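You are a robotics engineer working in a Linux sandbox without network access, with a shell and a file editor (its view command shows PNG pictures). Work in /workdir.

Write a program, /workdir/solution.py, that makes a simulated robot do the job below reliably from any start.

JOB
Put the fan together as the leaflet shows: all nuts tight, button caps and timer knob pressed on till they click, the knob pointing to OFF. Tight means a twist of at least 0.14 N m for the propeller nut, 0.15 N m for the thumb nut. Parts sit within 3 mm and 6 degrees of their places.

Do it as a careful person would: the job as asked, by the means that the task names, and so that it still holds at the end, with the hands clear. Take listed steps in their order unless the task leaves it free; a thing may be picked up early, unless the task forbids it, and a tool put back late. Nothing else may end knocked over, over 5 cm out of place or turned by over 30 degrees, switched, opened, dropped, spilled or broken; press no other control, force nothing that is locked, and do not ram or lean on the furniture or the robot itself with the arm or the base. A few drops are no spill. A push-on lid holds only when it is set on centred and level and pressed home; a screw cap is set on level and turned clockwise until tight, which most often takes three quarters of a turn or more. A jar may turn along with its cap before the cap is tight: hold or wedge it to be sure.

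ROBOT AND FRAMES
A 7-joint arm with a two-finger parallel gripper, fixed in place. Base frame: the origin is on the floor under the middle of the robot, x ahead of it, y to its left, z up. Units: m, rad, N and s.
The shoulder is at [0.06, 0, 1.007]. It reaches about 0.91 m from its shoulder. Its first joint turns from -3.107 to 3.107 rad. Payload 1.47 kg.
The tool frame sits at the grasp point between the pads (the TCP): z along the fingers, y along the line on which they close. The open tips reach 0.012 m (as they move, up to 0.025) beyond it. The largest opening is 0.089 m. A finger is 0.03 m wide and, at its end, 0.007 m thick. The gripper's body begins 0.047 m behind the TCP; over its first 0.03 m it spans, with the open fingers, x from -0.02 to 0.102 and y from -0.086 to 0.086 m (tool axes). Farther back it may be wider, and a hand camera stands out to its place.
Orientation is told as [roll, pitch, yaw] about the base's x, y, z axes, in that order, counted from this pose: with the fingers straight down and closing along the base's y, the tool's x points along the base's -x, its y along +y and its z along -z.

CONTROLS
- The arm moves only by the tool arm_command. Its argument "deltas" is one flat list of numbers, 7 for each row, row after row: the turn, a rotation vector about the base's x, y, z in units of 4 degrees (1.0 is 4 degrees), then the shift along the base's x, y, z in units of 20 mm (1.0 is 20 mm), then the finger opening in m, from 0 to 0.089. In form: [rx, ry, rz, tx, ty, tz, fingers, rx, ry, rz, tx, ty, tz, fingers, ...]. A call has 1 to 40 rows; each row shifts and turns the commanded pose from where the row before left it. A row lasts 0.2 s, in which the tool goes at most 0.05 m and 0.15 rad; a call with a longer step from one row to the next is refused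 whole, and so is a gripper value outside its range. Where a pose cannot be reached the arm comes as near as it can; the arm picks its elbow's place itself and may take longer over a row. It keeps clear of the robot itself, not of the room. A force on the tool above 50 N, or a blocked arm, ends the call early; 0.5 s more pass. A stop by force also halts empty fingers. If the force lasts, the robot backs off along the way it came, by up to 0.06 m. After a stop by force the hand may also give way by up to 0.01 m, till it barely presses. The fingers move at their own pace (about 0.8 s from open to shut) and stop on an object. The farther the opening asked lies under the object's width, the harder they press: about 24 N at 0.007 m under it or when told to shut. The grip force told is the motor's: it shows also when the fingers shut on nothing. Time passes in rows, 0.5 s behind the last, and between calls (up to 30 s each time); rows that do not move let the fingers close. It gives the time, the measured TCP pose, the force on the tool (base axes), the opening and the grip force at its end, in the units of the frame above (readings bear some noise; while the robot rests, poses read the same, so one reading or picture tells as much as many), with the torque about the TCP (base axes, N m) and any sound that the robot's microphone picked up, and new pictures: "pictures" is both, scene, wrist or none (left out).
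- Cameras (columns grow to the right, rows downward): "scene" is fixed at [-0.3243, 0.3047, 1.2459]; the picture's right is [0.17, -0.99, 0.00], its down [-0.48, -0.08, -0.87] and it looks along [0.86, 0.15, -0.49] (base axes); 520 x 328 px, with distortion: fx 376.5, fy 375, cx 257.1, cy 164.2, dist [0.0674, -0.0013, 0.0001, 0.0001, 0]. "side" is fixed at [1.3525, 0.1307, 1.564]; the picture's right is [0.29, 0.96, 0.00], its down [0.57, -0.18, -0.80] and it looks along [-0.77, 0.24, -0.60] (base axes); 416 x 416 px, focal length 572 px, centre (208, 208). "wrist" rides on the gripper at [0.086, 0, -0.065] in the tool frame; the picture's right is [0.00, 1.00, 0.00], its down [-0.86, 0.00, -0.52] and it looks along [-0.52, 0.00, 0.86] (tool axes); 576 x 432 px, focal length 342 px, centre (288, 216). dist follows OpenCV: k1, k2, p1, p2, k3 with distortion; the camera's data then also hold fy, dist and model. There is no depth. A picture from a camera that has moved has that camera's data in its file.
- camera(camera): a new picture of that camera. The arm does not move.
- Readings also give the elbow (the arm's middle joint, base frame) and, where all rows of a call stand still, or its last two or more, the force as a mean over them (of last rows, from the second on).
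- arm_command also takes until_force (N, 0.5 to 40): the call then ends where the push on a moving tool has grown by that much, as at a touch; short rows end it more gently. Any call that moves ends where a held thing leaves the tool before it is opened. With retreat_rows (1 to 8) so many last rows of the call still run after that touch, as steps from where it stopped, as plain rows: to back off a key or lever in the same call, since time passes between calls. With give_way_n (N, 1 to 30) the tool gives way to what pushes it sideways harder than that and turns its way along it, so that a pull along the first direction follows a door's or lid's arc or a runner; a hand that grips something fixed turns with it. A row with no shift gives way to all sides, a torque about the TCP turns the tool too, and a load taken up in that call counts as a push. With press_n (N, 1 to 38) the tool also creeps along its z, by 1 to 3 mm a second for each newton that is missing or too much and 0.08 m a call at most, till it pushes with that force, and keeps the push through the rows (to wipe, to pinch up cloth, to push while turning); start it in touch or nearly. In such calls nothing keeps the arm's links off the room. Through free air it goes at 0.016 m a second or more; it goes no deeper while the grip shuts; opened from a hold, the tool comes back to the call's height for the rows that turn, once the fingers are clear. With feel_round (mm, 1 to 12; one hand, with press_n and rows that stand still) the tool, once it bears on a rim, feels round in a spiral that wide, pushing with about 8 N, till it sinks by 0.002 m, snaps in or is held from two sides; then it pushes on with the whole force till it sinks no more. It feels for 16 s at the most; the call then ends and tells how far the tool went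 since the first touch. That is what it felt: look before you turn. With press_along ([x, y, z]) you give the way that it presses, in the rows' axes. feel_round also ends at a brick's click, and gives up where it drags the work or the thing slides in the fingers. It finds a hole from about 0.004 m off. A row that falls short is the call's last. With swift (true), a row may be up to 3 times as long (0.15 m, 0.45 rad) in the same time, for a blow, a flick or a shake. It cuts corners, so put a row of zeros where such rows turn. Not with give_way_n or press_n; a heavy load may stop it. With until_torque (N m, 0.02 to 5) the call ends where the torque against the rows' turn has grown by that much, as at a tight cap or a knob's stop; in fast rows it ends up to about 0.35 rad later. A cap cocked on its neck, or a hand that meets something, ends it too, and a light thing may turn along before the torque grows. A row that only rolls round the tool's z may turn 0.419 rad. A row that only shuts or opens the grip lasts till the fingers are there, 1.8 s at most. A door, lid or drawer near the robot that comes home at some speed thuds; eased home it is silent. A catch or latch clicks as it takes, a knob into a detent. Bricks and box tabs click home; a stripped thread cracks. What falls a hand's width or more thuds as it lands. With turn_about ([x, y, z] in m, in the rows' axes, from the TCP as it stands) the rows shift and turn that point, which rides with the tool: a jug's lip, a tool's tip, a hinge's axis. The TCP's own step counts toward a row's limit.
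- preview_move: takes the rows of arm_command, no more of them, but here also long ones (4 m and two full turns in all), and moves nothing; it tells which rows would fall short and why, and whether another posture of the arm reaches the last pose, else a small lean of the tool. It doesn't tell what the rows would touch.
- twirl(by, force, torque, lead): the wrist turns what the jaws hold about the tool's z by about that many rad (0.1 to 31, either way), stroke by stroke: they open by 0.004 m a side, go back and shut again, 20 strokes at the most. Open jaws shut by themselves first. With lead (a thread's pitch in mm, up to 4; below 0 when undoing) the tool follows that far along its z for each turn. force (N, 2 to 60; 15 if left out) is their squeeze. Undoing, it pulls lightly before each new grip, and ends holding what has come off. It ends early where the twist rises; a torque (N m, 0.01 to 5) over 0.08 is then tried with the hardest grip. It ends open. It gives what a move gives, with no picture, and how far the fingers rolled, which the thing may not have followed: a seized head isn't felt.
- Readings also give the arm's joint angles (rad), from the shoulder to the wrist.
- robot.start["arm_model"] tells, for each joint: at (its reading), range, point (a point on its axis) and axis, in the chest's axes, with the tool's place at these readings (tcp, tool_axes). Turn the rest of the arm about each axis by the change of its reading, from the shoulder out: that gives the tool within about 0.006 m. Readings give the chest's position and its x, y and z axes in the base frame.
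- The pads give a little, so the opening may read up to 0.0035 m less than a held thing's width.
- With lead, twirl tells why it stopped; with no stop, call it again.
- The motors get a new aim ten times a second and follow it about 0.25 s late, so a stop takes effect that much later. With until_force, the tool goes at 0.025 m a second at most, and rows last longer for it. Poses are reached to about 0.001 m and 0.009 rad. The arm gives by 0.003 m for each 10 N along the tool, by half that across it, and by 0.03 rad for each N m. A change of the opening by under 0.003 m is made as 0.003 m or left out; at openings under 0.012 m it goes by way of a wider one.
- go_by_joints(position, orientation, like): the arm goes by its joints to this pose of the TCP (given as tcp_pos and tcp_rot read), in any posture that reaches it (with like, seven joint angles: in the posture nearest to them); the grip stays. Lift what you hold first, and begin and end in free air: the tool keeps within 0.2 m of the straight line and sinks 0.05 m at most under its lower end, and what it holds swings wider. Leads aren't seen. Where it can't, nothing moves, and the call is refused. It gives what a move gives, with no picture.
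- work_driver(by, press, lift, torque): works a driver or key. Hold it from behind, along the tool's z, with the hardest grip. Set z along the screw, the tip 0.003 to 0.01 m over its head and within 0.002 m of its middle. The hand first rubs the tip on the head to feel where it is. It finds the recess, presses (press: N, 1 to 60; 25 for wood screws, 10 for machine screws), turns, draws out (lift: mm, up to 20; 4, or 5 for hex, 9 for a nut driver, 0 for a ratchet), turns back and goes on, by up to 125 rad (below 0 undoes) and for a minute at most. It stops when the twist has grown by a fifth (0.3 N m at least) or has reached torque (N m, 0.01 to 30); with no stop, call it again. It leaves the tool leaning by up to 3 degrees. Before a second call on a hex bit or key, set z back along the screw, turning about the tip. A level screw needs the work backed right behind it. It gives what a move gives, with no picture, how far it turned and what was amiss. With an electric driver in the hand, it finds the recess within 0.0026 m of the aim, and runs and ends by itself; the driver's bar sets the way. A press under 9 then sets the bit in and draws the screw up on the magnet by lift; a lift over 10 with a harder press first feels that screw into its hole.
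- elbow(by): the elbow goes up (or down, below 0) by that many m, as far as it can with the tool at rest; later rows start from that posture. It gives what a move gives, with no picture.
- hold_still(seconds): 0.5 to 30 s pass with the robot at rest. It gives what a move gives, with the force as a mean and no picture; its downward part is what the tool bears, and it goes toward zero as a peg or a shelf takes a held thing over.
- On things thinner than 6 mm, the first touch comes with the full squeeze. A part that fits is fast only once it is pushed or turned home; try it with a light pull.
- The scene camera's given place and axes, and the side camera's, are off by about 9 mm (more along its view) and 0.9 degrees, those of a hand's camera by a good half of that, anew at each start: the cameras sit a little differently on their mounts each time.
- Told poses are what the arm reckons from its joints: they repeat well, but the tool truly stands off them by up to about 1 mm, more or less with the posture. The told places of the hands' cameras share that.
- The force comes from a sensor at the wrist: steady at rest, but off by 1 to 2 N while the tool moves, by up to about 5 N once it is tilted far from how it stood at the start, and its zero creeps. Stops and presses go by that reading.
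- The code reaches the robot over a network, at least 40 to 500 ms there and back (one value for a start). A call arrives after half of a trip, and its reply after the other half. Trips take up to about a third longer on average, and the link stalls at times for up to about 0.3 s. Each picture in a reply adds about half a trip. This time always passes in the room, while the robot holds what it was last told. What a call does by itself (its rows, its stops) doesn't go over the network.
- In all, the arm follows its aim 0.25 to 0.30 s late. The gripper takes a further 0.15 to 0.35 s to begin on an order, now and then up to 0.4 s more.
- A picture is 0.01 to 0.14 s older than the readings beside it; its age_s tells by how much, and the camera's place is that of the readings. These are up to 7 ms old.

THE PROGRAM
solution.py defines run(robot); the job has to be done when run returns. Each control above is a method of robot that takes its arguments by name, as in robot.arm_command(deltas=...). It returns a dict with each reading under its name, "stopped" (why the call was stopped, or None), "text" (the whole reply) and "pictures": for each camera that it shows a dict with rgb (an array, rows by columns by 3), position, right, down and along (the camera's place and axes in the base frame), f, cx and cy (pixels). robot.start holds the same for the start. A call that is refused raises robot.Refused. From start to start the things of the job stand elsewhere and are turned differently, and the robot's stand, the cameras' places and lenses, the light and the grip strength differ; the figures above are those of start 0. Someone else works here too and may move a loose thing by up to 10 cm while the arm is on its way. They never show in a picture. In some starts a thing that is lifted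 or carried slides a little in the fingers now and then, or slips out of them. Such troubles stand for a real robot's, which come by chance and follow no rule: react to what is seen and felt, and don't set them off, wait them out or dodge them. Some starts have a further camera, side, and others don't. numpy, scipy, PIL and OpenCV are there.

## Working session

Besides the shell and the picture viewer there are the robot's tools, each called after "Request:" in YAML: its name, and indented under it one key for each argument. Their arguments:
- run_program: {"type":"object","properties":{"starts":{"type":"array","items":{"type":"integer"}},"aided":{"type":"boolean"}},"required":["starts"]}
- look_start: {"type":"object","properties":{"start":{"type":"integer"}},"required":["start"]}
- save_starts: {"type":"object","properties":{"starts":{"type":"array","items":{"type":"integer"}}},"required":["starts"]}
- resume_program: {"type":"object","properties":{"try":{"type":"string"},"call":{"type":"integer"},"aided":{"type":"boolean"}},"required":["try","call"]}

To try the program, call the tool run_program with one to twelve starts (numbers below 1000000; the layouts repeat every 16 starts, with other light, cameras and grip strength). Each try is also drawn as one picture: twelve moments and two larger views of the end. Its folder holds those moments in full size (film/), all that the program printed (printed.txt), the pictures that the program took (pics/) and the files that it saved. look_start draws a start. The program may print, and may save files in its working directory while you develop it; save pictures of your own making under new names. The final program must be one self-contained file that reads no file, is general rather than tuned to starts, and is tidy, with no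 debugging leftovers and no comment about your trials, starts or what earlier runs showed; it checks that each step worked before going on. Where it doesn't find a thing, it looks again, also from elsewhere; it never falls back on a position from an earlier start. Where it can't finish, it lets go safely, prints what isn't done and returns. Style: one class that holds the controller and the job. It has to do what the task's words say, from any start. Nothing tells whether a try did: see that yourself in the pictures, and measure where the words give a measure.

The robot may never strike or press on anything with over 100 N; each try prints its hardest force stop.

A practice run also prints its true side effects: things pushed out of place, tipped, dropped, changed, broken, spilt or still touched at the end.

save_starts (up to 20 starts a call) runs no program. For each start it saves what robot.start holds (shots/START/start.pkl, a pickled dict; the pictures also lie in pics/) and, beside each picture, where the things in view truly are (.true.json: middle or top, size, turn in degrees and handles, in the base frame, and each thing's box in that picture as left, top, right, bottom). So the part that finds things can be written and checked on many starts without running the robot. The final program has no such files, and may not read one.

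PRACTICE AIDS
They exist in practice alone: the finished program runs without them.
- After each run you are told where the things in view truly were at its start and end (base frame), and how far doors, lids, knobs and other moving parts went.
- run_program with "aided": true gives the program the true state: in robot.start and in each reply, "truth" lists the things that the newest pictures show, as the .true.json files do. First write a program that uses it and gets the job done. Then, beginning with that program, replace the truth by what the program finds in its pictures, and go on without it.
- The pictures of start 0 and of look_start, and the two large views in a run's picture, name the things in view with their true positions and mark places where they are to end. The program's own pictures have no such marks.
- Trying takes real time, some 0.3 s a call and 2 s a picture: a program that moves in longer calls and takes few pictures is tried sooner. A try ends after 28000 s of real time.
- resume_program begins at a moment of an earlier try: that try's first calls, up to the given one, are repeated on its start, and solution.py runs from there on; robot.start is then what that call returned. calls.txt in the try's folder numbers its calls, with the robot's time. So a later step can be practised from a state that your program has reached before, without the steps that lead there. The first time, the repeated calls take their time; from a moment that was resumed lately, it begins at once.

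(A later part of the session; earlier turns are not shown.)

```bash
cd /workdir; sed -n 150,260p runs/053_start209/log.txt | cut -c1-260
```

```text
<< track_housing  False [0.2854, 0.665, 0.8058, -0.006] mount   shares [0.87, 0.19, 0.21, 0.3, 0.29]
>> find_housing [] t 175.9
  #92 picture
  #93 178.1 4  p [0.2727, 0.627, 1.0154] r [0.004, 0.546, -1.896] F [-0.1, 0.1, 0.2] T -0.02 op 0.0396 0.0 J [1.05, 0.28, 0.21, 1.78, -0.11, 0.55, 0.07]  
  #94 picture
<< find_housing  view 
  #95 180.6 3  p [0.28, 0.6286, 0.9255] r [-0.002, 0.541, -1.906] F [-0.3, 0.2, 0.0] T -0.04 op 0.0396 0.1 J [1.06, 0.4, 0.18, 1.87, -0.16, 0.34, 0.11]  
  #96 picture
<< track_housing  True [0.2631, 0.6672, 0.8058, -0.0042] mount   shares [0.3, 0.29, 1.0, 1.0, 1.0]
<< check_housing  None 
  #97 183.1 7  p [0.361, 0.6661, 0.9006] r [0.004, 0.544, -1.168] F [-0.2, 0.4, 0.1] T -0.02 op 0.0396 0.2 J [0.63, 0.85, 0.63, 1.31, -0.02, 0.76, -0.96]  
  #98 picture
<< track_housing  True [0.2631, 0.6672, 0.8058, -0.0034] mount   shares [1.0, 1.0, 1.0, 0.98, 0.98]
<< height_on_place  0.0006  shares [0.76, 0.76, 0.76, 0.59, 0.57]
<< inspect  [0.0006, False] 
>> screw_down ['propeller nut(0,0)', 0.0006] t 183.1
  #99 184.6 1  p [0.3614, 0.6662, 0.9147] r [-0.004, 0.549, -1.164] F [-0.4, 0.2, 0.6] T -0.04 op 0.0396 0.1 J [0.63, 0.84, 0.64, 1.28, -0.02, 0.8, -0.96]  
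  #100 186.8 15  p [0.3303, 0.6685, 0.9155] r [0.007, 0.354, -0.555] F [0.0, 0.1, 0.0] T 0.0 op 0.0396 0.2 J [0.97, 1.24, 0.6, 0.34, -0.21, 1.56, -1.42]  out of reach, approached as far as the arm can: row 6 (row 6: the arm is stretched; short by 0.006 m and 0
  #101 187.7 10  p [0.3286, 0.6672, 0.915] r [0.001, 0.345, -0.548] F [-0.1, 0.0, -0.1] T -0.01 op 0.0396 0.1 J [0.96, 1.22, 0.59, 0.39, -0.21, 1.54, -1.42]  out of reach, approached as far as the arm can: row 1 (row 1: the arm is stretched; short by 0.006 m a
  #102 188.6 10  p [0.3263, 0.6667, 0.9147] r [0.005, 0.34, -0.519] F [-0.1, 0.3, -0.1] T 0.01 op 0.0396 0.1 J [0.97, 1.22, 0.6, 0.38, -0.22, 1.55, -1.44]  out of reach, approached as far as the arm can: row 1 (row 1: the arm is stretched; short by 0.005 m and
  #103 189.6 11 {'until_force': 4} p [0.3256, 0.6655, 0.9143] r [0.007, 0.339, -0.508] F [0.1, 0.2, -0.3] T 0.0 op 0.0396 0.0 J [1.0, 1.25, 0.56, 0.31, -0.2, 1.58, -1.46]  out of reach, approached as far as the arm can: row 1 (row 1: the arm is stretched; shor
<< descend  0.0808 
!! screw_down the fingers do not get round the propeller nut
>> inspect ['propeller nut(0,0)'] t 189.6
  #104 192.8 12  p [0.3368, 0.6034, 0.9013] r [-0.002, 0.538, -1.868] F [0.0, 0.4, 0.2] T -0.04 op 0.0396 0.0 J [0.94, 0.44, 0.21, 1.89, 0.01, 0.29, -0.18]  
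  #105 picture
<< track_housing  True [0.2631, 0.6673, 0.8058, -0.0046] mount   shares [0.76, 0.59, 0.57, 0.98, 0.98]
<< height_on_place  0.0007  shares [0.68, 0.68, 0.68, 0.45, 0.43]
<< inspect  [0.0007, False] 
>> screw_down ['propeller nut(0,0)', 0.0007] t 192.8
  #106 194.2 1  p [0.3367, 0.6025, 0.9133] r [-0.002, 0.538, -1.866] F [-0.2, 0.5, 0.4] T -0.05 op 0.0396 0.1 J [0.94, 0.42, 0.21, 1.88, 0.01, 0.32, -0.18]  
  #107 198.9 20  p [0.2628, 0.6669, 0.9137] r [0.002, 0.002, 0.537] F [-0.2, 0.3, 0.0] T 0.0 op 0.0396 0.1 J [1.08, 1.02, 0.54, 0.71, -0.45, 1.48, -2.26]  
  #108 203.0 3 {'until_force': 4} p [0.2637, 0.6669, 0.835] r [0.002, 0.002, 0.536] F [-0.5, 0.2, -0.1] T -0.01 op 0.0396 0.0 J [1.02, 1.05, 0.53, 0.92, -0.47, 1.28, -2.22]  
<< descend  -0.0003 
  #109 205.2 4  p [0.2633, 0.6671, 0.8352] r [0.002, 0.002, 0.536] F [-0.6, 0.7, 0.2] T -0.04 op 0.0272 21.2 J [1.02, 1.05, 0.53, 0.92, -0.47, 1.28, -2.22]  
  #110 208.5 13 {'until_torque': 0.15} p [0.2629, 0.6671, 0.8346] r [0.0, 0.0, 2.018] F [0.1, 3.0, 1.3] T 0.02 op 0.0272 20.5 J [1.39, 1.0, -0.22, 0.93, 0.2, 1.23, 2.32]  
  #111 214.0 15  p [0.2628, 0.6666, 0.8346] r [0.002, -0.002, 0.532] F [0.0, -0.2, 2.3] T 0.01 op 0.0276 22.0 J [1.01, 1.05, 0.56, 0.93, -0.5, 1.28, -2.2]  
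  #112 217.3 13 {'until_torque': 0.15} p [0.2633, 0.6668, 0.8336] r [0.0, -0.002, 2.018] F [-0.8, 0.0, 2.6] T 0.02 op 0.0276 22.2 J [1.39, 0.99, -0.24, 0.94, 0.22, 1.23, 2.31]  
  #113 222.2 15  p [0.2635, 0.6671, 0.8327] r [0.002, -0.002, 0.534] F [-0.4, 0.3, 0.2] T 0.0 op 0.028 23.1 J [1.01, 1.05, 0.55, 0.92, -0.49, 1.27, -2.21]  
  #114 225.6 13 {'until_torque': 0.15} p [0.2629, 0.6674, 0.8319] r [0.0, -0.005, 2.016] F [-1.6, 2.5, 0.1] T 0.01 op 0.028 22.7 J [1.38, 0.99, -0.21, 0.94, 0.19, 1.22, 2.33]  
  #115 230.5 15  p [0.2631, 0.6667, 0.8324] r [0.005, -0.002, 0.536] F [-0.5, 0.2, 0.3] T 0.01 op 0.028 22.3 J [1.01, 1.04, 0.55, 0.94, -0.49, 1.26, -2.21]  
  #116 233.8 13 {'until_torque': 0.15} p [0.2631, 0.6672, 0.8315] r [-0.002, -0.002, 2.016] F [-0.1, 0.1, 2.7] T -0.01 op 0.028 22.4 J [1.38, 0.99, -0.22, 0.95, 0.2, 1.22, 2.32]  
  #117 239.0 15  p [0.2633, 0.6671, 0.8311] r [-0.002, 0.0, 0.537] F [-0.2, 0.9, 0.2] T 0.01 op 0.0276 21.9 J [1.02, 1.05, 0.53, 0.92, -0.48, 1.27, -2.22]  
  #118 242.4 13 {'until_torque': 0.15} p [0.2631, 0.6669, 0.8302] r [-0.002, -0.002, 2.016] F [0.2, 1.4, 0.7] T 0.03 op 0.0276 21.7 J [1.39, 0.99, -0.23, 0.95, 0.2, 1.21, 2.32]  
  #119 247.5 15  p [0.2635, 0.6668, 0.8302] r [0.005, 0.0, 0.536] F [-0.6, -0.5, 0.3] T 0.02 op 0.0272 21.0 J [1.0, 1.05, 0.56, 0.94, -0.5, 1.26, -2.21]  
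  #120 250.8 13 {'until_torque': 0.15} p [0.2631, 0.6671, 0.829] r [0.0, 0.002, 2.018] F [-1.0, 1.5, 0.8] T 0.03 op 0.0272 21.3 J [1.4, 1.0, -0.25, 0.94, 0.22, 1.22, 2.31]  
  #121 256.2 15  p [0.2635, 0.6669, 0.8288] r [0.002, -0.001, 0.534] F [-0.4, 0.2, 0.2] T 0.02 op 0.0268 22.1 J [1.01, 1.05, 0.55, 0.94, -0.49, 1.26, -2.21]  
  #122 259.5 13 {'until_torque': 0.15} p [0.2631, 0.667, 0.8281] r [0.002, 0.0, 2.018] F [-0.3, 1.4, 0.9] T -0.03 op 0.0268 21.9 J [1.38, 1.0, -0.22, 0.94, 0.19, 1.22, 2.32]  
  #123 265.1 15  p [0.2634, 0.6667, 0.8276] r [0.002, 0.003, 0.532] F [-0.2, 0.6, 0.3] T -0.01 op 0.0268 16.7 J [1.02, 1.06, 0.54, 0.93, -0.48, 1.26, -2.21]  
  #124 267.2 13 {'until_torque': 0.15} p [0.2631, 0.6667, 0.8269] r [0.0, 0.0, -1.217] F [0.2, 0.3, 0.5] T -0.13 op 0.0268 17.5 J [1.14, 1.0, 0.27, 0.95, -0.24, 1.22, -0.55] STOP stopped in row 7: the torque grew by the amount asked; the c 
>> tighten ['propeller nut(0,0)', [0.2631, 0.6673, 0.7995], [-1.1248, -1.0248, -0.9248, -0.8248, -0.7248, -0.6248, -0.5248, -0.4248, -0.3248, -0.2248, -0.1248, -0.0248, 0.0752, 0.1752, 0.2752, 0.3752, 0.4752, 0.5752, 0.6752, 0.7752, 0.8752, 0.9752, 1.0752, 1.1
  #125 270.8 8  p [0.2635, 0.6668, 0.8287] r [0.0, -0.002, 0.541] F [0.2, -1.3, 0.6] T -0.01 op 0.0272 21.1 J [1.02, 1.05, 0.54, 0.93, -0.49, 1.26, -2.22]  
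  #126 271.7 1  p [0.2639, 0.6673, 0.8288] r [-0.002, -0.001, 0.447] F [1.4, -1.5, 0.1] T 0.08 op 0.0268 20.6 J [1.03, 1.05, 0.52, 0.92, -0.48, 1.27, -2.13]  
<< twist  0.0788 
  #127 273.2 1  p [0.2639, 0.6672, 0.8288] r [-0.003, 0.002, 0.344] F [2.0, -1.3, 0.2] T 0.19 op 0.0268 16.6 J [1.03, 1.06, 0.51, 0.91, -0.46, 1.27, -2.03]  
<< twist  0.1892 
  #128 274.2 1  p [0.2638, 0.6672, 0.8288] r [-0.007, 0.002, 0.254] F [1.5, -3.0, 0.3] T 0.22 op 0.0268 17.0 J [1.04, 1.06, 0.5, 0.91, -0.45, 1.27, -1.95]  
<< twist  0.2181 
<< tighten  True 
<< screw_down  None 
  #129 276.1 2  p [0.2638, 0.6672, 0.8288] r [-0.005, 0.001, 0.251] F [-0.3, 0.5, -0.1] T -0.01 op 0.04 0.0 J [1.04, 1.05, 0.5, 0.91, -0.45, 1.27, -1.94]  
>> inspect ['propeller nut(0,0)'] t 276.1
  #130 277.4 2  p [0.2639, 0.6672, 0.9111] r [0.002, -0.002, 0.241] F [0.2, 0.2, 1.1] T -0.01 op 0.04 0.1 J [1.08, 1.01, 0.5, 0.73, -0.42, 1.47, -1.97]  
  #131 281.7 18  p [0.3379, 0.6028, 0.9004] r [0.002, 0.539, -1.859] F [-0.1, 0.7, 0.1] T -0.05 op 0.04 0.0 J [1.08, 0.43, 0.06, 1.89, 0.18, 0.29, -0.31]  
  #132 picture
<< track_housing  True [0.2635, 0.6672, 0.8058, -0.0039] mount   shares [0.68, 0.45, 0.43, 0.97, 0.97]
<< height_on_place  -0.0061  shares [0.82, 0.41, 0.42, 0.41, 0.27]
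<< inspect  [-0.0061, True] 
<< do_step  None 
>> do_step ['grille(0,0)'] t 281.7
<< plan_grasp  [0.9457, 0.6] 
  #133 283.2 1  p [0.338, 0.6033, 0.9147] r [0.003, 0.543, -1.859] F [0.2, 0.9, 0.5] T -0.03 op 0.04 0.1 J [1.08, 0.41, 0.06, 1.88, 0.18, 0.32, -0.3]  
  #134 285.5 7  p [0.5504, 0.6802, 0.9297] r [0.007, 0.609, -2.188] F [0.0, 0.7, 0.2] T -0.06 op 0.052 0.0 J [0.99, 1.09, -0.1, 0.72, 0.12, 0.72, -0.04]  
  #135 picture
<< still_there [{'kind': 'grille', 'pose': [0.5544, 0.6855, 0.7403, 0.0396], 'score': 1.9924}] True  shares [0.52, 0.44, 0.42, 1.0, 0.39]
<< plan_grasp  [0.9459, 0.6] 
  #136 291.8 4 {'until_force': 4} p [0.5503, 0.6799, 0.8198] r [-0.002, 0.597, -2.198] F [0.0, 0.9, 0.3] T -0.07 op 0.052 0.1 J [0.98, 1.23, -0.08, 0.78, 0.12, 0.54, -0.05]  
<< descend  0.0003 
  #137 picture
<< seen_close [{'kind': 'grille', 'pose': [0.5549, 0.6855, 0.7403, 0.04], 'score': 1.9924}] True  shares [0.44, 0.42, 1.0, 0.39, 0.99]
  #138 294.6 2 {'until_force': 4} p [0.5504, 0.6801, 0.7836] r [-0.002, 0.597, -2.198] F [0.1, 0.7, 0.3] T -0.06 op 0.052 0.1 J [0.98, 1.31, -0.08, 0.74, 0.12, 0.5, -0.05]  
<< descend  -0.0009 
  #139 296.1 2  p [0.5503, 0.6802, 0.7836] r [-0.002, 0.597, -2.198] F [-0.2, 0.6, 0.1] T -0.06 op 0.0396 22.4 J [0.98, 1.31, -0.08, 0.74, 0.12, 0.5, -0.05]  
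  #140 297.8 4  p [0.5503, 0.6801, 0.9283] r [-0.002, 0.597, -2.198] F [0.1, 1.3, -0.6] T -0.08 op 0.0396 22.2 J [0.98, 1.11, -0.08, 0.68, 0.09, 0.75, -0.03]  
<< pick  None {'kind': 'grille', 'offset': [-0.0186, -0.0, -0.0398], 'lean': 0.6, 'turn': -0.9058}
  #141 300.9 8  p [0.2568, 0.6624, 0.928] r [0.002, 0.599, -2.239] F [0.0, 0.2, -0.8] T -0.05 op 0.0396 22.3 J [1.73, 0.52, -0.48, 1.75, -0.09, 0.38, 0.55]  
  #142 picture
<< measure_load  None {'kind': 'grille', 'offset': [-0.0184, -0.0006, -0.0405], 'lean': 0.5996, 'turn': -0.9068} foot [0.2621, 0.6679, 0.8842] yaw -0.2  shares [0.64, 0.43, 0.24, 0.21, 0.2]
  #143 305.2 3 {'until_force': 4} p [0.2597, 0.6613, 0.8757] r [-0.007, 0.602, -2.244] F [0.0, 0.6, -1.1] T -0.06 op 0.0396 22.7 J [1.7, 0.6, -0.45, 1.79, -0.07, 0.25, 0.56]  
<< descend  0.0001 
  #144 307.7 2 {'until_force': 4} p [0.2585, 0.6617, 0.8497] r [0.0, 0.598, -2.241] F [-0.1, -0.1, 0.6] T 0.0 op 0.0396 22.3 J [1.7, 0.65, -0.44, 1.79, -0.07, 0.21, 0.58] STOP stopped in row 2: the force on the tool changed by as much a 
<< descend  0.0021 
  #145 309.4 2  p [0.2585, 0.6617, 0.8497] r [0.0, 0.598, -2.241] F [-0.2, 0.6, 0.2] T -0.07 op 0.052 0.1 J [1.7, 0.65, -0.44, 1.79, -0.07, 0.21, 0.58]  
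>> inspect ['grille(0,0)'] t 309.4
  #146 310.7 2  p [0.2581, 0.6613, 0.9143] r [0.0, 0.598, -2.241] F [-0.2, 0.5, 0.5] T -0.06 op 0.052 0.0 J [1.72, 0.54, -0.46, 1.77, -0.1, 0.34, 0.56]  
  #147 313.0 4  p [0.3385, 0.6024, 0.9221] r [0.005, 0.543, -1.866] F [0.1, 0.5, 0.0] T -0.03 op 0.052 0.1 J [1.11, 0.39, 0.02, 1.88, 0.19, 0.34, -0.3]  
  #148 picture
<< track_housing  True [0.2634, 0.6667, 0.8058, 0.0009] mount   shares [0.24, 0.21, 0.2, 0.66, 0.66]
<< height_on_place  None  shares [0.66, 0.6, 0.58, 0.52, 0.34]
  #149 316.4 7  p [0.361, 0.6648, 0.9255] r [-0.005, 0.546, -1.17] F [-0.2, 0.8, -0.1] T -0.02 op 0.052 0.1 J [0.8, 0.76, 0.36, 1.27, 0.26, 0.84, -1.09]  
  #150 picture
<< track_housing  True [0.2631, 0.6667, 0.8058, -0.002] mount   shares [0.58, 0.52, 0.34, 0.7, 0.7]
<< height_on_place  0.0002  shares [0.7, 0.86, 0.86, 0.5, 0.52]
<< inspect  [0.0002, True] 
<< do_step  None 
>> do_step ['thumb nut(-0.071,-0.071)'] t 316.4
<< plan_grasp  [1.3588, 0.0] 
  #151 319.3 8  p [0.1693, 0.5076, 0.9207] r [0.002, 0.0, -1.777] F [0.0, 0.4, -0.2] T -0.01 op 0.036 0.0 J [1.24, 0.21, 0.13, 1.92, -0.03, 1.01, 0.02]  
  #152 picture
<< still_there [{'kind': 'thumb nut', 'pose': [0.1694, 0.5082, 0.7403, 0.0], 'score': 4.0906}] True  shares [0.21, 0.13, 1.0, 0.94, 0.29]
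<< plan_grasp  [1.3587, 0.0] 
```

```bash
cd /workdir; grep -n -A14 "start_thread \['propeller nut" runs/053_start212/log.txt | cut -c1-220; echo; for d in runs/050_start* runs/053_start*; do echo $d; awk '/>> start_thread \[.propeller nut/{f=1} f&&/#/{printf "%s/%s ", $0~/p \[/ ? gensub(/.*p \[[^,]*, [^,]*, ([^]]*)\].*/,"\\1",1):"", gensub(/.*F \[[^,]*, [^,]*, ([^]]*)\].*/,"\\1",1)} /<< holds_fast/{print $0; f=0}' $d/log.txt; done 2>&1 | head -70
```

```text
123:>> start_thread ['propeller nut(0,0)'] t 123.8
124-  #72 131.8 37 {'press_n': 4} p [0.2351, 0.6154, 0.8339] r [-0.007, 0.009, 2.032] F [-0.7, -0.1, 4.5] T 0.03 op 0.0281 20.1 J [1.79, 0.86, -0.73, 1.38, 0.58, 1.13, 2.1]  
125-  #73 132.6 1  p [0.2352, 0.6154, 0.8339] r [-0.004, 0.007, 2.031] F [-0.4, 2.3, 2.0] T 0.0 op 0.0281 20.4 J [1.79, 0.86, -0.73, 1.38, 0.58, 1.13, 2.1]  
126-  #74 133.4 1  p [0.2352, 0.6154, 0.8339] r [-0.002, 0.007, 2.031] F [-0.7, 2.9, 2.1] T -0.01 op 0.0281 19.5 J [1.79, 0.86, -0.73, 1.38, 0.58, 1.13, 2.09]  
127-  #75 134.2 1  p [0.2352, 0.6154, 0.8339] r [-0.002, 0.007, 2.031] F [-0.4, 3.6, 0.6] T -0.01 op 0.0281 19.7 J [1.79, 0.86, -0.73, 1.38, 0.58, 1.13, 2.09]  
128-  #76 135.1 1  p [0.2352, 0.6154, 0.8339] r [-0.002, 0.007, 2.031] F [-0.1, 4.5, -0.8] T -0.01 op 0.0281 20.7 J [1.79, 0.86, -0.73, 1.38, 0.58, 1.13, 2.09]  
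129-  #77 135.9 1  p [0.2352, 0.6153, 0.8339] r [-0.002, 0.007, 2.031] F [0.2, 5.4, -2.3] T 0.0 op 0.0281 20.1 J [1.79, 0.86, -0.73, 1.38, 0.58, 1.13, 2.09]  
130-<< holds_fast  False 
131-!! start_thread the thread of the propeller nut did not catch
132-  #78 137.0 2  p [0.2353, 0.6147, 0.9123] r [0.003, 0.012, 2.032] F [-0.2, 0.2, -0.1] T 0.0 op 0.0188 0.1 J [1.77, 0.78, -0.75, 1.27, 0.51, 1.3, 2.14] STOP stopped in row 2: the held thing left the tool; the commande
133-  #79 141.3 18  p [0.354, 0.47, 0.9144] r [0.002, 0.011, -2.127] F [-0.2, 0.5, 0.0] T 0.0 op 0.0188 0.0 J [1.44, 0.36, -0.49, 1.78, 0.19, 1.04, -0.13]  
134-  #80 147.9 5 {'until_force': 4} p [0.3535, 0.4706, 0.7671] r [0.002, 0.011, -2.129] F [-0.1, 0.6, 0.0] T -0.01 op 0.0188 0.1 J [1.41, 0.6, -0.43, 1.89, 0.36, 0.72, -0.24]  
135-<< descend  -0.0004 
136-  #81 149.6 2  p [0.3535, 0.4706, 0.7671] r [0.002, 0.011, -2.127] F [-0.1, 0.5, 0.0] T -0.01 op 0.0399 0.0 J [1.41, 0.6, -0.43, 1.89, 0.36, 0.72, -0.24]  
137->> inspect ['propeller nut(0,0)'] t 149.6

runs/050_start200
0.8334/3.7 0.8334/2.9 0.8333/2.3 0.8334/0.9 0.8334/-1.7 0.8334/-3.8 0.8334/3.0 << holds_fast  True 
runs/050_start201
0.8343/4.0 0.8343/2.5 0.8343/1.0 0.8343/-1.0 0.8343/-3.0 0.8343/4.5 << holds_fast  True 
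runs/050_start202
0.834/4.2 0.834/2.3 0.834/2.6 0.834/0.6 0.834/-2.0 0.834/-4.7 0.834/2.2 << holds_fast  True 
runs/050_start203
0.832/5.0 0.832/1.8 0.832/1.7 0.832/-1.1 0.832/-3.7 0.832/1.1 << holds_fast  True 
runs/050_start204
0.8335/3.5 0.8335/2.2 0.8335/2.4 0.8334/0.6 0.8334/-2.1 0.8334/-3.6 0.8334/4.0 << holds_fast  True 
runs/050_start205
0.8336/4.4 0.8335/3.0 0.8335/1.4 0.8335/-0.1 0.8335/-1.7 0.8335/-3.1 0.8335/4.9 << holds_fast  True 
runs/050_start206
0.8332/3.7 0.8332/1.0 0.8333/-1.7 0.8333/-2.3 0.8333/2.0 << holds_fast  True 
runs/050_start207
0.8329/4.9 0.833/2.0 0.833/2.0 0.833/0.4 0.833/-1.0 0.833/-2.4 0.833/3.0 << holds_fast  True 
runs/050_start208
0.8333/4.0 0.8333/2.4 0.8333/2.5 0.8333/0.6 0.8333/-2.1 0.8333/-4.8 0.8333/1.3 << holds_fast  True 
runs/050_start209
0.8344/3.4 0.8344/2.1 0.8344/0.4 0.8344/-1.2 0.8344/-3.7 0.8344/1.0 << holds_fast  True 
runs/050_start210
runs/050_start211
0.8333/4.2 0.8333/2.7 0.8333/0.4 0.8333/-1.2 0.8333/-3.3 0.8333/3.8 << holds_fast  True 
runs/053_start209
0.8349/3.1 0.8348/2.7 0.8348/3.2 0.8348/1.6 0.8348/-1.2 0.8348/-2.1 << holds_fast  False 
runs/053_start210
0.8322/3.3 0.8322/2.8 0.8322/0.5 0.8322/-1.3 0.8322/-4.0 0.8322/2.1 << holds_fast  True 
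runs/053_start212
0.8339/4.5 0.8339/2.0 0.8339/2.1 0.8339/0.6 0.8339/-0.8 0.8339/-2.3 << holds_fast  False 
runs/053_start213
0.8335/2.4 0.8334/1.7 0.8334/0.2 0.8334/-1.1 0.8334/-2.6 0.8335/-3.9 0.8335/4.4 << holds_fast  True 
runs/053_start214
0.8325/3.7 0.8325/1.9 0.8325/2.4 0.8325/-1.6 0.8325/-4.3 0.8325/1.8 << holds_fast  True 
runs/053_start215
0.8331/3.4 0.8331/1.5 0.8331/0.4 0.8331/-0.8 0.8331/-2.2 0.8331/4.1 << holds_fast  True 
runs/053_start216
0.8341/4.6 0.834/2.6 0.834/2.4 0.834/0.3 0.834/-1.6 0.834/-4.7 0.834/0.4 << holds_fast  True 
runs/053_start217
0.8346/3.4 0.8346/0.9 0.8346/-1.7 0.8346/-4.6 0.8346/1.9 << holds_fast  True 
runs/053_start218
0.8335/3.7 0.8334/2.8 0.8334/0.9 0.8334/-1.4 0.8335/-4.5 0.8334/2.0 << holds_fast  True 
runs/053_start219
0.8335/4.5 0.8335/2.7 0.8335/1.2 0.8335/-1.3 0.8335/-3.9 0.8335/2.2 << holds_fast  True 
runs/053_start220
0.8329/4.5 0.8329/2.4 0.8329/0.8 0.8329/-1.4 0.8329/-4.2 0.8329/1.5 << holds_fast  True 
runs/053_start221
0.8347/5.3 0.8347/1.7 0.8347/1.8 0.8347/0.5 0.8347/-1.0 0.8347/-2.5 0.8347/3.7 << holds_fast  True 
```

```bash
cd /workdir; cat dev/hooks.py | head -80; cat dev/build.sh; cat dev/stat.py
```

```text
# ---------------------------------------------------------------- development log
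import time, traceback
np.set_printoptions(precision=4, suppress=True, linewidth=250)
LOG = open("log.txt", "w")
KEYS = ('t','tcp_pos','tcp_rot','force','ft_torque','opening','finger_force','joint angles','stopped','text','pictures','elbow','chest position','chest axes','truth',"joints allow a turn about the tool's z of",'mean force','stops so far')
NAME = {'shaft spacer':'spacer','orange propeller':'propeller','front grille':'grille','blue button cap':'blue cap','white button cap':'white cap','red button cap':'red cap','timer knob':'knob'}
def log(*a): print(*a, file=LOG, flush=True)
class Spy:
    def __init__(s, r): s.r = r; s.start = r.start; s.Refused = r.Refused; s.n = 0; s.pics = 0; s.truth = []; s.t = 0
    def __getattr__(s, name):
        def call(**k):
            o = getattr(s.r, name)(**k); s.n += 1; s.t = o.get('t', s.t)
            if name == 'camera':
                s.truth = o.get('truth') or []; log(f'  #{s.n} picture'); return o
            extra = [l for l in o['text'].split('\n') if l.split(':')[0] not in KEYS and l != o['stopped']]
            opts = {a: b for a, b in k.items() if a not in ('deltas', 'press_along')}
            log(f'  #{s.n}', o['t'], len(k.get('deltas', [])) // 7, opts or '', 'p', o['tcp_pos'], 'r', o['tcp_rot'], 'F', o['force'], 'T', o['ft_torque'][2], 'op', o['opening'], o['finger_force'], 'J', np.round(o['joint angles'],2).tolist(), ('STOP ' + o['stopped'][:60]) if o['stopped'] else '', ' | '.join(extra)[:200])
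            return o
        return call
def short(x):
    if isinstance(x, dict): return {k: short(v) for k, v in x.items() if k in ('kind', 'pose', 'score', 'offset', 'lean', 'turn')} if 'image' not in x else 'view'
    if isinstance(x, Step): return f'{x.kind}({x.x},{x.y})'
    if isinstance(x, (tuple, list)): return [short(v) for v in x]
    if isinstance(x, np.ndarray): return x.round(4).tolist()
    if isinstance(x, (float, np.floating)): return round(float(x), 4)
    return x
def near_truth(self, kind, p):
    L = [t for t in self.robot.truth if NAME.get(t['name'], t['name']) == kind]
    if not L: return ''
    t = min(L, key=lambda t: np.linalg.norm(np.subtract(t['centre'][:2], p[:2])))
    return f"TRUTH {t['centre'][:2]} z {t['foot_top_z'][0]} yaw {t['yaw']} tilt {t['tilt']}"
def traced(name):
    f = getattr(FanAssembler, name)
    def g(self, *a, **k):
        if name in ('do_step', 'survey', 'check_housing', 'point_to_off', 'inspect', 'find_housing', 'click_home', 'tighten', 'screw_down', 'start_thread', 'stand_up', 'turn_up'): log('>>', name, short(a), 't', self.robot.t)
        try: r = f(self, *a, **k)
        except RuntimeError as e:
            log('!!', name, e); raise
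        more = ''
        if name in ('track_housing', 'calibrate'): more = f"{short(self.housing)} mount {short(self.mount) if name == 'calibrate' else ''} " + near_truth(self, 'fan housing', self.housing)
        if name == 'survey': more = [(t['kind'], short(t['pose'][:2]), round(float(t['score']), 1)) for t in self.things]
        if name in ('still_there','seen_close'): more = near_truth(self, a[0]['kind'], a[0]['pose'])
        if name == 'measure_load': p = self.where(self.load['offset']); more = f"{short(self.load)} foot {short(p)} yaw {np.degrees(self.heading + self.load['turn']):.1f} " + near_truth(self, self.load['kind'], p)
        if name == 'study': more = near_truth(self, a[0], a[1] if r is None else r[-2:])
        if name == 'pick': more = short(self.load)
        if name == 'height_on_place': more = near_truth(self, a[0].kind, self.seat(a[0], 0))
        if name == 'pointer' and len(self.done) < 11: return r
        if name in ('track_housing','measure_load','height_on_place','still_there','seen_close'): more += f' shares {self.shares[-5:]}'
        if name == 'survey': r, r0 = None, r
        log('<<', name, short(a) if name in ('still_there','seen_close') else '', short(r), more)
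        return r0 if name == 'survey' else r
    setattr(FanAssembler, name, g)
for n in 'do_step survey inspect point_to_off off_error check_housing find_housing click_home tighten calibrate track_housing still_there plan_grasp measure_load pick height_on_place descend twist holds_fast seen_close screw_down start_thread suspects study stand_up turn_up'.split():
    if hasattr(FanAssembler, n): traced(n)
_fit = FanAssembler.fit
def run(robot):
    t0 = time.time(); A = FanAssembler(Spy(robot))
    try: A.assemble()
    except Exception: log(traceback.format_exc()); print(traceback.format_exc()[-400:])
    print('done', len(A.done), 'sim', A.robot.t, 'real', round(time.time() - t0))

def _fit2(self, *a, **k):
    r = _fit(self, *a, **k); self.shares = getattr(self, 'shares', [])[-7:] + [round(float(r[1]), 2)]; return r
FanAssembler.fit = _fit2
#!/bin/bash
cd /workdir; cat dev/sol.py dev/hooks.py "$@" > solution.py; python -m py_compile solution.py && wc -l dev/sol.py
import re,glob,sys,numpy as np,collections
for d in sorted(sum((glob.glob(f'runs/{p}_start*') for p in sys.argv[1:]),[])):
    L=open(d+'/log.txt').read().split('\n'); out=[]; feel=[]; moved=0; o=None; dz=0; kind=''
    for i,l in enumerate(L):
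        if l.startswith('>> do_step'): kind=l.split("'")[1].split('(')[0]
        if l.startswith('<< pick'): o=np.array(eval(re.search(r"'offset': (\[.*?\])",l)[1]))
        if l.startswith('<< calibrate'): dz=eval(re.search(r'(\[.*?\])',l)[1])[2]-0.8055
        m=re.search(r"<< measure_load.*'offset': (\[.*?\]).*foot (\[.*?\]).*TRUTH (\[.*?\]) z (\S+) yaw \S+ tilt (\S+)",l)
        if m:
            e=(np.array(eval(m[1]))-o)*1000; z=(float(m[4])+dz-eval(m[2])[2])*1000; xy=np.linalg.norm(np.array(eval(m[2]))[:2]-eval(m[3]))*1000
            if abs(e).max()>1.7 or abs(z)>1.6 or float(m[5])>1: out.append(f'{kind} d{e.round(1).tolist()} z{z:.1f} xy{xy:.1f} tilt{m[5]}')
        if 'feel_round' in l:
            t=float(l.split()[1]); t0=[float(x.split()[1]) for x in L[max(i-4,0):i] if re.match(r'  #\d+ \d',x)][-1]; feel.append(f'{kind[:7]}:{t-t0:.0f}')
        if l.startswith('<< still_there') and '] False' in l or l.startswith('<< seen_close') and '] False' in l: moved+=1
    print(d[5:],'unseen',moved,'feel',' '.join(feel),'|','; '.join(out))
```

```bash
cd /workdir; ls -d runs/*start105*; for d in runs/*start105; do echo $d; grep -n "!!\|holds_fast\|do_step \[" $d/log.txt | cut -c1-160 | head -40; done; grep -l "did not catch" runs/*/log.txt
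```

```text
runs/039_start105
runs/040_start105
runs/041_start105
runs/042_start105
runs/039_start105
32:>> do_step ['spacer(0,0)'] t 44.9
64:>> do_step ['propeller(0,0)'] t 75.7
97:>> do_step ['propeller nut(0,0)'] t 104.1
128:<< holds_fast  True 
182:>> do_step ['grille(0,0)'] t 234.1
215:>> do_step ['thumb nut(-0.071,-0.071)'] t 265.1
299:>> do_step ['thumb nut(0.071,0.071)'] t 398.5
381:>> do_step ['thumb nut(0.071,-0.071)'] t 530.7
460:>> do_step ['thumb nut(-0.071,0.071)'] t 659.8
521:!! find_housing the fan housing was not found
522:!! check_housing the fan housing was not found
523:!! inspect the fan housing was not found
524:!! do_step the fan housing was not found
runs/040_start105
runs/041_start105
runs/042_start105
runs/053_start209/log.txt
runs/053_start212/log.txt
```

```bash
cd /workdir; sed -n 455,505p runs/039_start105/log.txt | cut -c1-230
```

```text
  #265 picture
<< track_housing  True [0.2361, 0.5147, 0.8057, -0.0022] mount   shares [0.9, 0.55, 0.24, 0.78, 0.78]
<< height_on_place  0.0056  shares [0.82, 0.82, 0.23, 0.23, 0.27]
<< inspect  [0.0056, True] 
<< do_step  None 
>> do_step ['thumb nut(-0.071,0.071)'] t 659.8
<< plan_grasp  [2.1265, 0.1] 
  #266 663.1 10  p [0.0322, 0.4947, 0.9223] r [0.002, 0.098, -1.018] F [-0.3, -0.1, 0.0] T -0.01 op 0.0355 0.0 J [1.65, 0.07, -0.04, 2.11, 0.07, 0.87, -0.56]  
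  #267 picture
<< still_there [{'kind': 'thumb nut', 'pose': [0.0323, 0.4946, 0.7402, -0.0], 'score': 2.8378}] True  shares [0.67, 0.25, 0.17, 0.22, 1.0]
<< plan_grasp  [2.1265, 0.1] 
  #268 669.2 4 {'until_force': 4} p [0.033, 0.4935, 0.8127] r [0.0, 0.098, -1.018] F [-0.1, 0.2, 0.1] T 0.01 op 0.0355 0.0 J [1.68, 0.26, -0.06, 2.22, 0.12, 0.57, -0.6]  
<< descend  0.0002 
  #269 picture
<< seen_close [{'kind': 'thumb nut', 'pose': [0.0327, 0.4946, 0.7402, -0.0], 'score': 2.8378}] True  shares [0.25, 0.17, 0.22, 1.0, 0.83]
  #270 671.6 2 {'until_force': 4} p [0.0336, 0.4942, 0.7767] r [-0.002, 0.106, -1.01] F [-0.2, 0.0, 0.0] T 0.01 op 0.0355 0.0 J [1.65, 0.35, -0.04, 2.23, 0.15, 0.48, -0.64]  
<< descend  -0.0008 
  #271 673.8 2  p [0.0334, 0.494, 0.7778] r [-0.002, 0.106, -1.009] F [-0.2, 0.3, 0.2] T 0.0 op 0.024 27.1 J [1.65, 0.35, -0.04, 2.23, 0.14, 0.48, -0.64]  
  #272 675.3 4  p [0.0333, 0.4938, 0.9223] r [-0.002, 0.106, -1.01] F [-0.1, -0.1, -0.2] T -0.01 op 0.024 27.7 J [1.63, 0.07, -0.02, 2.12, 0.08, 0.87, -0.57]  
<< pick  None {'kind': 'thumb nut', 'offset': [-0.0031, 0.0, -0.0374], 'lean': 0.1, 'turn': -2.1265}
  #273 678.8 14  p [0.1656, 0.5865, 0.9223] r [-0.002, 0.108, 0.653] F [-0.4, 0.0, -0.2] T 0.0 op 0.024 27.5 J [1.34, 0.53, 0.03, 1.43, 0.06, 1.26, -2.44]  
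  #274 picture
<< measure_load  None {'kind': 'thumb nut', 'offset': [-0.0033, 0.0006, -0.0374], 'lean': 0.1, 'turn': -2.1265} foot [0.1654, 0.5855, 0.8847] yaw 95.6  shares [0.81, 0.81, 0.2, 0.11, 0.25]
<< track_housing  True [0.236, 0.515, 0.8057, -0.0038] mount   shares [0.2, 0.11, 0.25, 0.64, 0.64]
  #275 682.0 3 {'until_force': 4} p [0.1648, 0.5865, 0.8693] r [0.0, 0.096, 0.653] F [-0.2, 0.2, -0.2] T 0.01 op 0.024 27.5 J [1.37, 0.57, 0.0, 1.52, 0.07, 1.12, -2.45]  
<< descend  -0.0 
  #276 683.6 2 {'until_force': 4} p [0.1644, 0.5921, 0.8655] r [0.009, 0.089, 0.654] F [-2.3, 5.8, 5.0] T 0.04 op 0.024 24.8 J [1.36, 0.58, 0.01, 1.52, 0.07, 1.1, -2.45] STOP stopped in row 2: the force on the tool changed by as m
<< descend  0.0142 
  #277 686.6 12 {'press_n': 8} p [0.1653, 0.5873, 0.82] r [0.002, 0.098, 0.651] F [-0.2, -0.1, 0.1] T 0.0 op 0.0237 25.8 J [1.35, 0.64, 0.02, 1.57, 0.06, 1.01, -2.46]  
>> start_thread ['thumb nut(-0.071,0.071)'] t 686.6
  #278 693.0 37 {'press_n': 4} p [0.1648, 0.5876, 0.778] r [-0.005, 0.101, -2.913] F [0.1, -0.2, 0.4] T 0.0 op 0.0237 25.9 J [1.93, 0.74, -0.6, 1.72, 0.43, 0.78, 0.93] STOP stopped in row 29: the arm was blocked (arm near the robo
<< start_thread  None 
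  #279 694.4 2  p [0.1647, 0.5877, 0.778] r [-0.005, 0.101, -2.913] F [-0.1, 0.0, -0.1] T 0.0 op 0.0355 0.0 J [1.93, 0.74, -0.6, 1.72, 0.43, 0.78, 0.93]  
>> inspect ['thumb nut(-0.071,0.071)'] t 694.4
  #280 695.6 3  p [0.1645, 0.5874, 0.9113] r [-0.002, 0.101, -2.911] F [-0.3, -0.1, -0.6] T 0.0 op 0.0355 0.1 J [2.0, 0.55, -0.71, 1.62, 0.3, 1.06, 1.0]  
  #281 698.4 11  p [0.2458, 0.5318, 0.9237] r [0.005, 0.546, -1.742] F [-2.0, 2.4, 0.9] T 0.01 op 0.0355 0.0 J [1.7, 0.11, -0.44, 2.27, 0.47, 0.25, -0.56]  
  #282 picture
<< track_housing  False [0.236, 0.515, 0.8057, -0.0038] mount   shares [0.25, 0.64, 0.64, 0.16, 0.17]
>> check_housing [] t 698.4
  #283 699.9 3  p [0.251, 0.477, 0.9236] r [-0.005, 0.545, -1.955] F [-1.1, 1.8, -0.5] T 0.02 op 0.0352 0.0 J [1.7, -0.06, -0.52, 2.47, -0.09, 0.18, 0.06]  
  #284 picture
<< track_housing  False [0.236, 0.515, 0.8057, -0.0038] mount   shares [0.64, 0.16, 0.17, 0.22, 0.21]
>> find_housing [] t 699.9
  #285 picture
  #286 701.7 4  p [0.2242, 0.4776, 1.0167] r [0.0, 0.538, -1.899] F [-0.4, 0.3, -0.7] T -0.03 op 0.0355 0.1 J [1.74, -0.27, -0.48, 2.36, -0.26, 0.49, 0.18]  
  #287 picture
  #288 704.6 3  p [0.2762, 0.5224, 1.0153] r [0.005, 0.546, -1.96] F [-0.1, 0.4, -0.4] T -0.02 op 0.0355 0.1 J [1.75, -0.05, -0.56, 2.17, -0.06, 0.47, 0.04]  
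  #289 picture
  #290 711.4 21  p [0.6001, -0.0001, 1.016] r [-0.005, 0.543, 3.133] F [-0.2, 0.2, -0.3] T -0.01 op 0.0355 0.1 J [1.11, -0.26, -1.08, 2.23, -0.45, 0.52, 0.33]  
  #291 picture
  #292 715.1 7  p [0.5669, 0.1854, 1.0146] r [0.003, 0.545, -2.791] F [-0.2, 0.0, -0.3] T -0.01 op 0.0355 0.1 J [1.36, -0.22, -0.98, 2.25, -0.38, 0.5, 0.28]  
```

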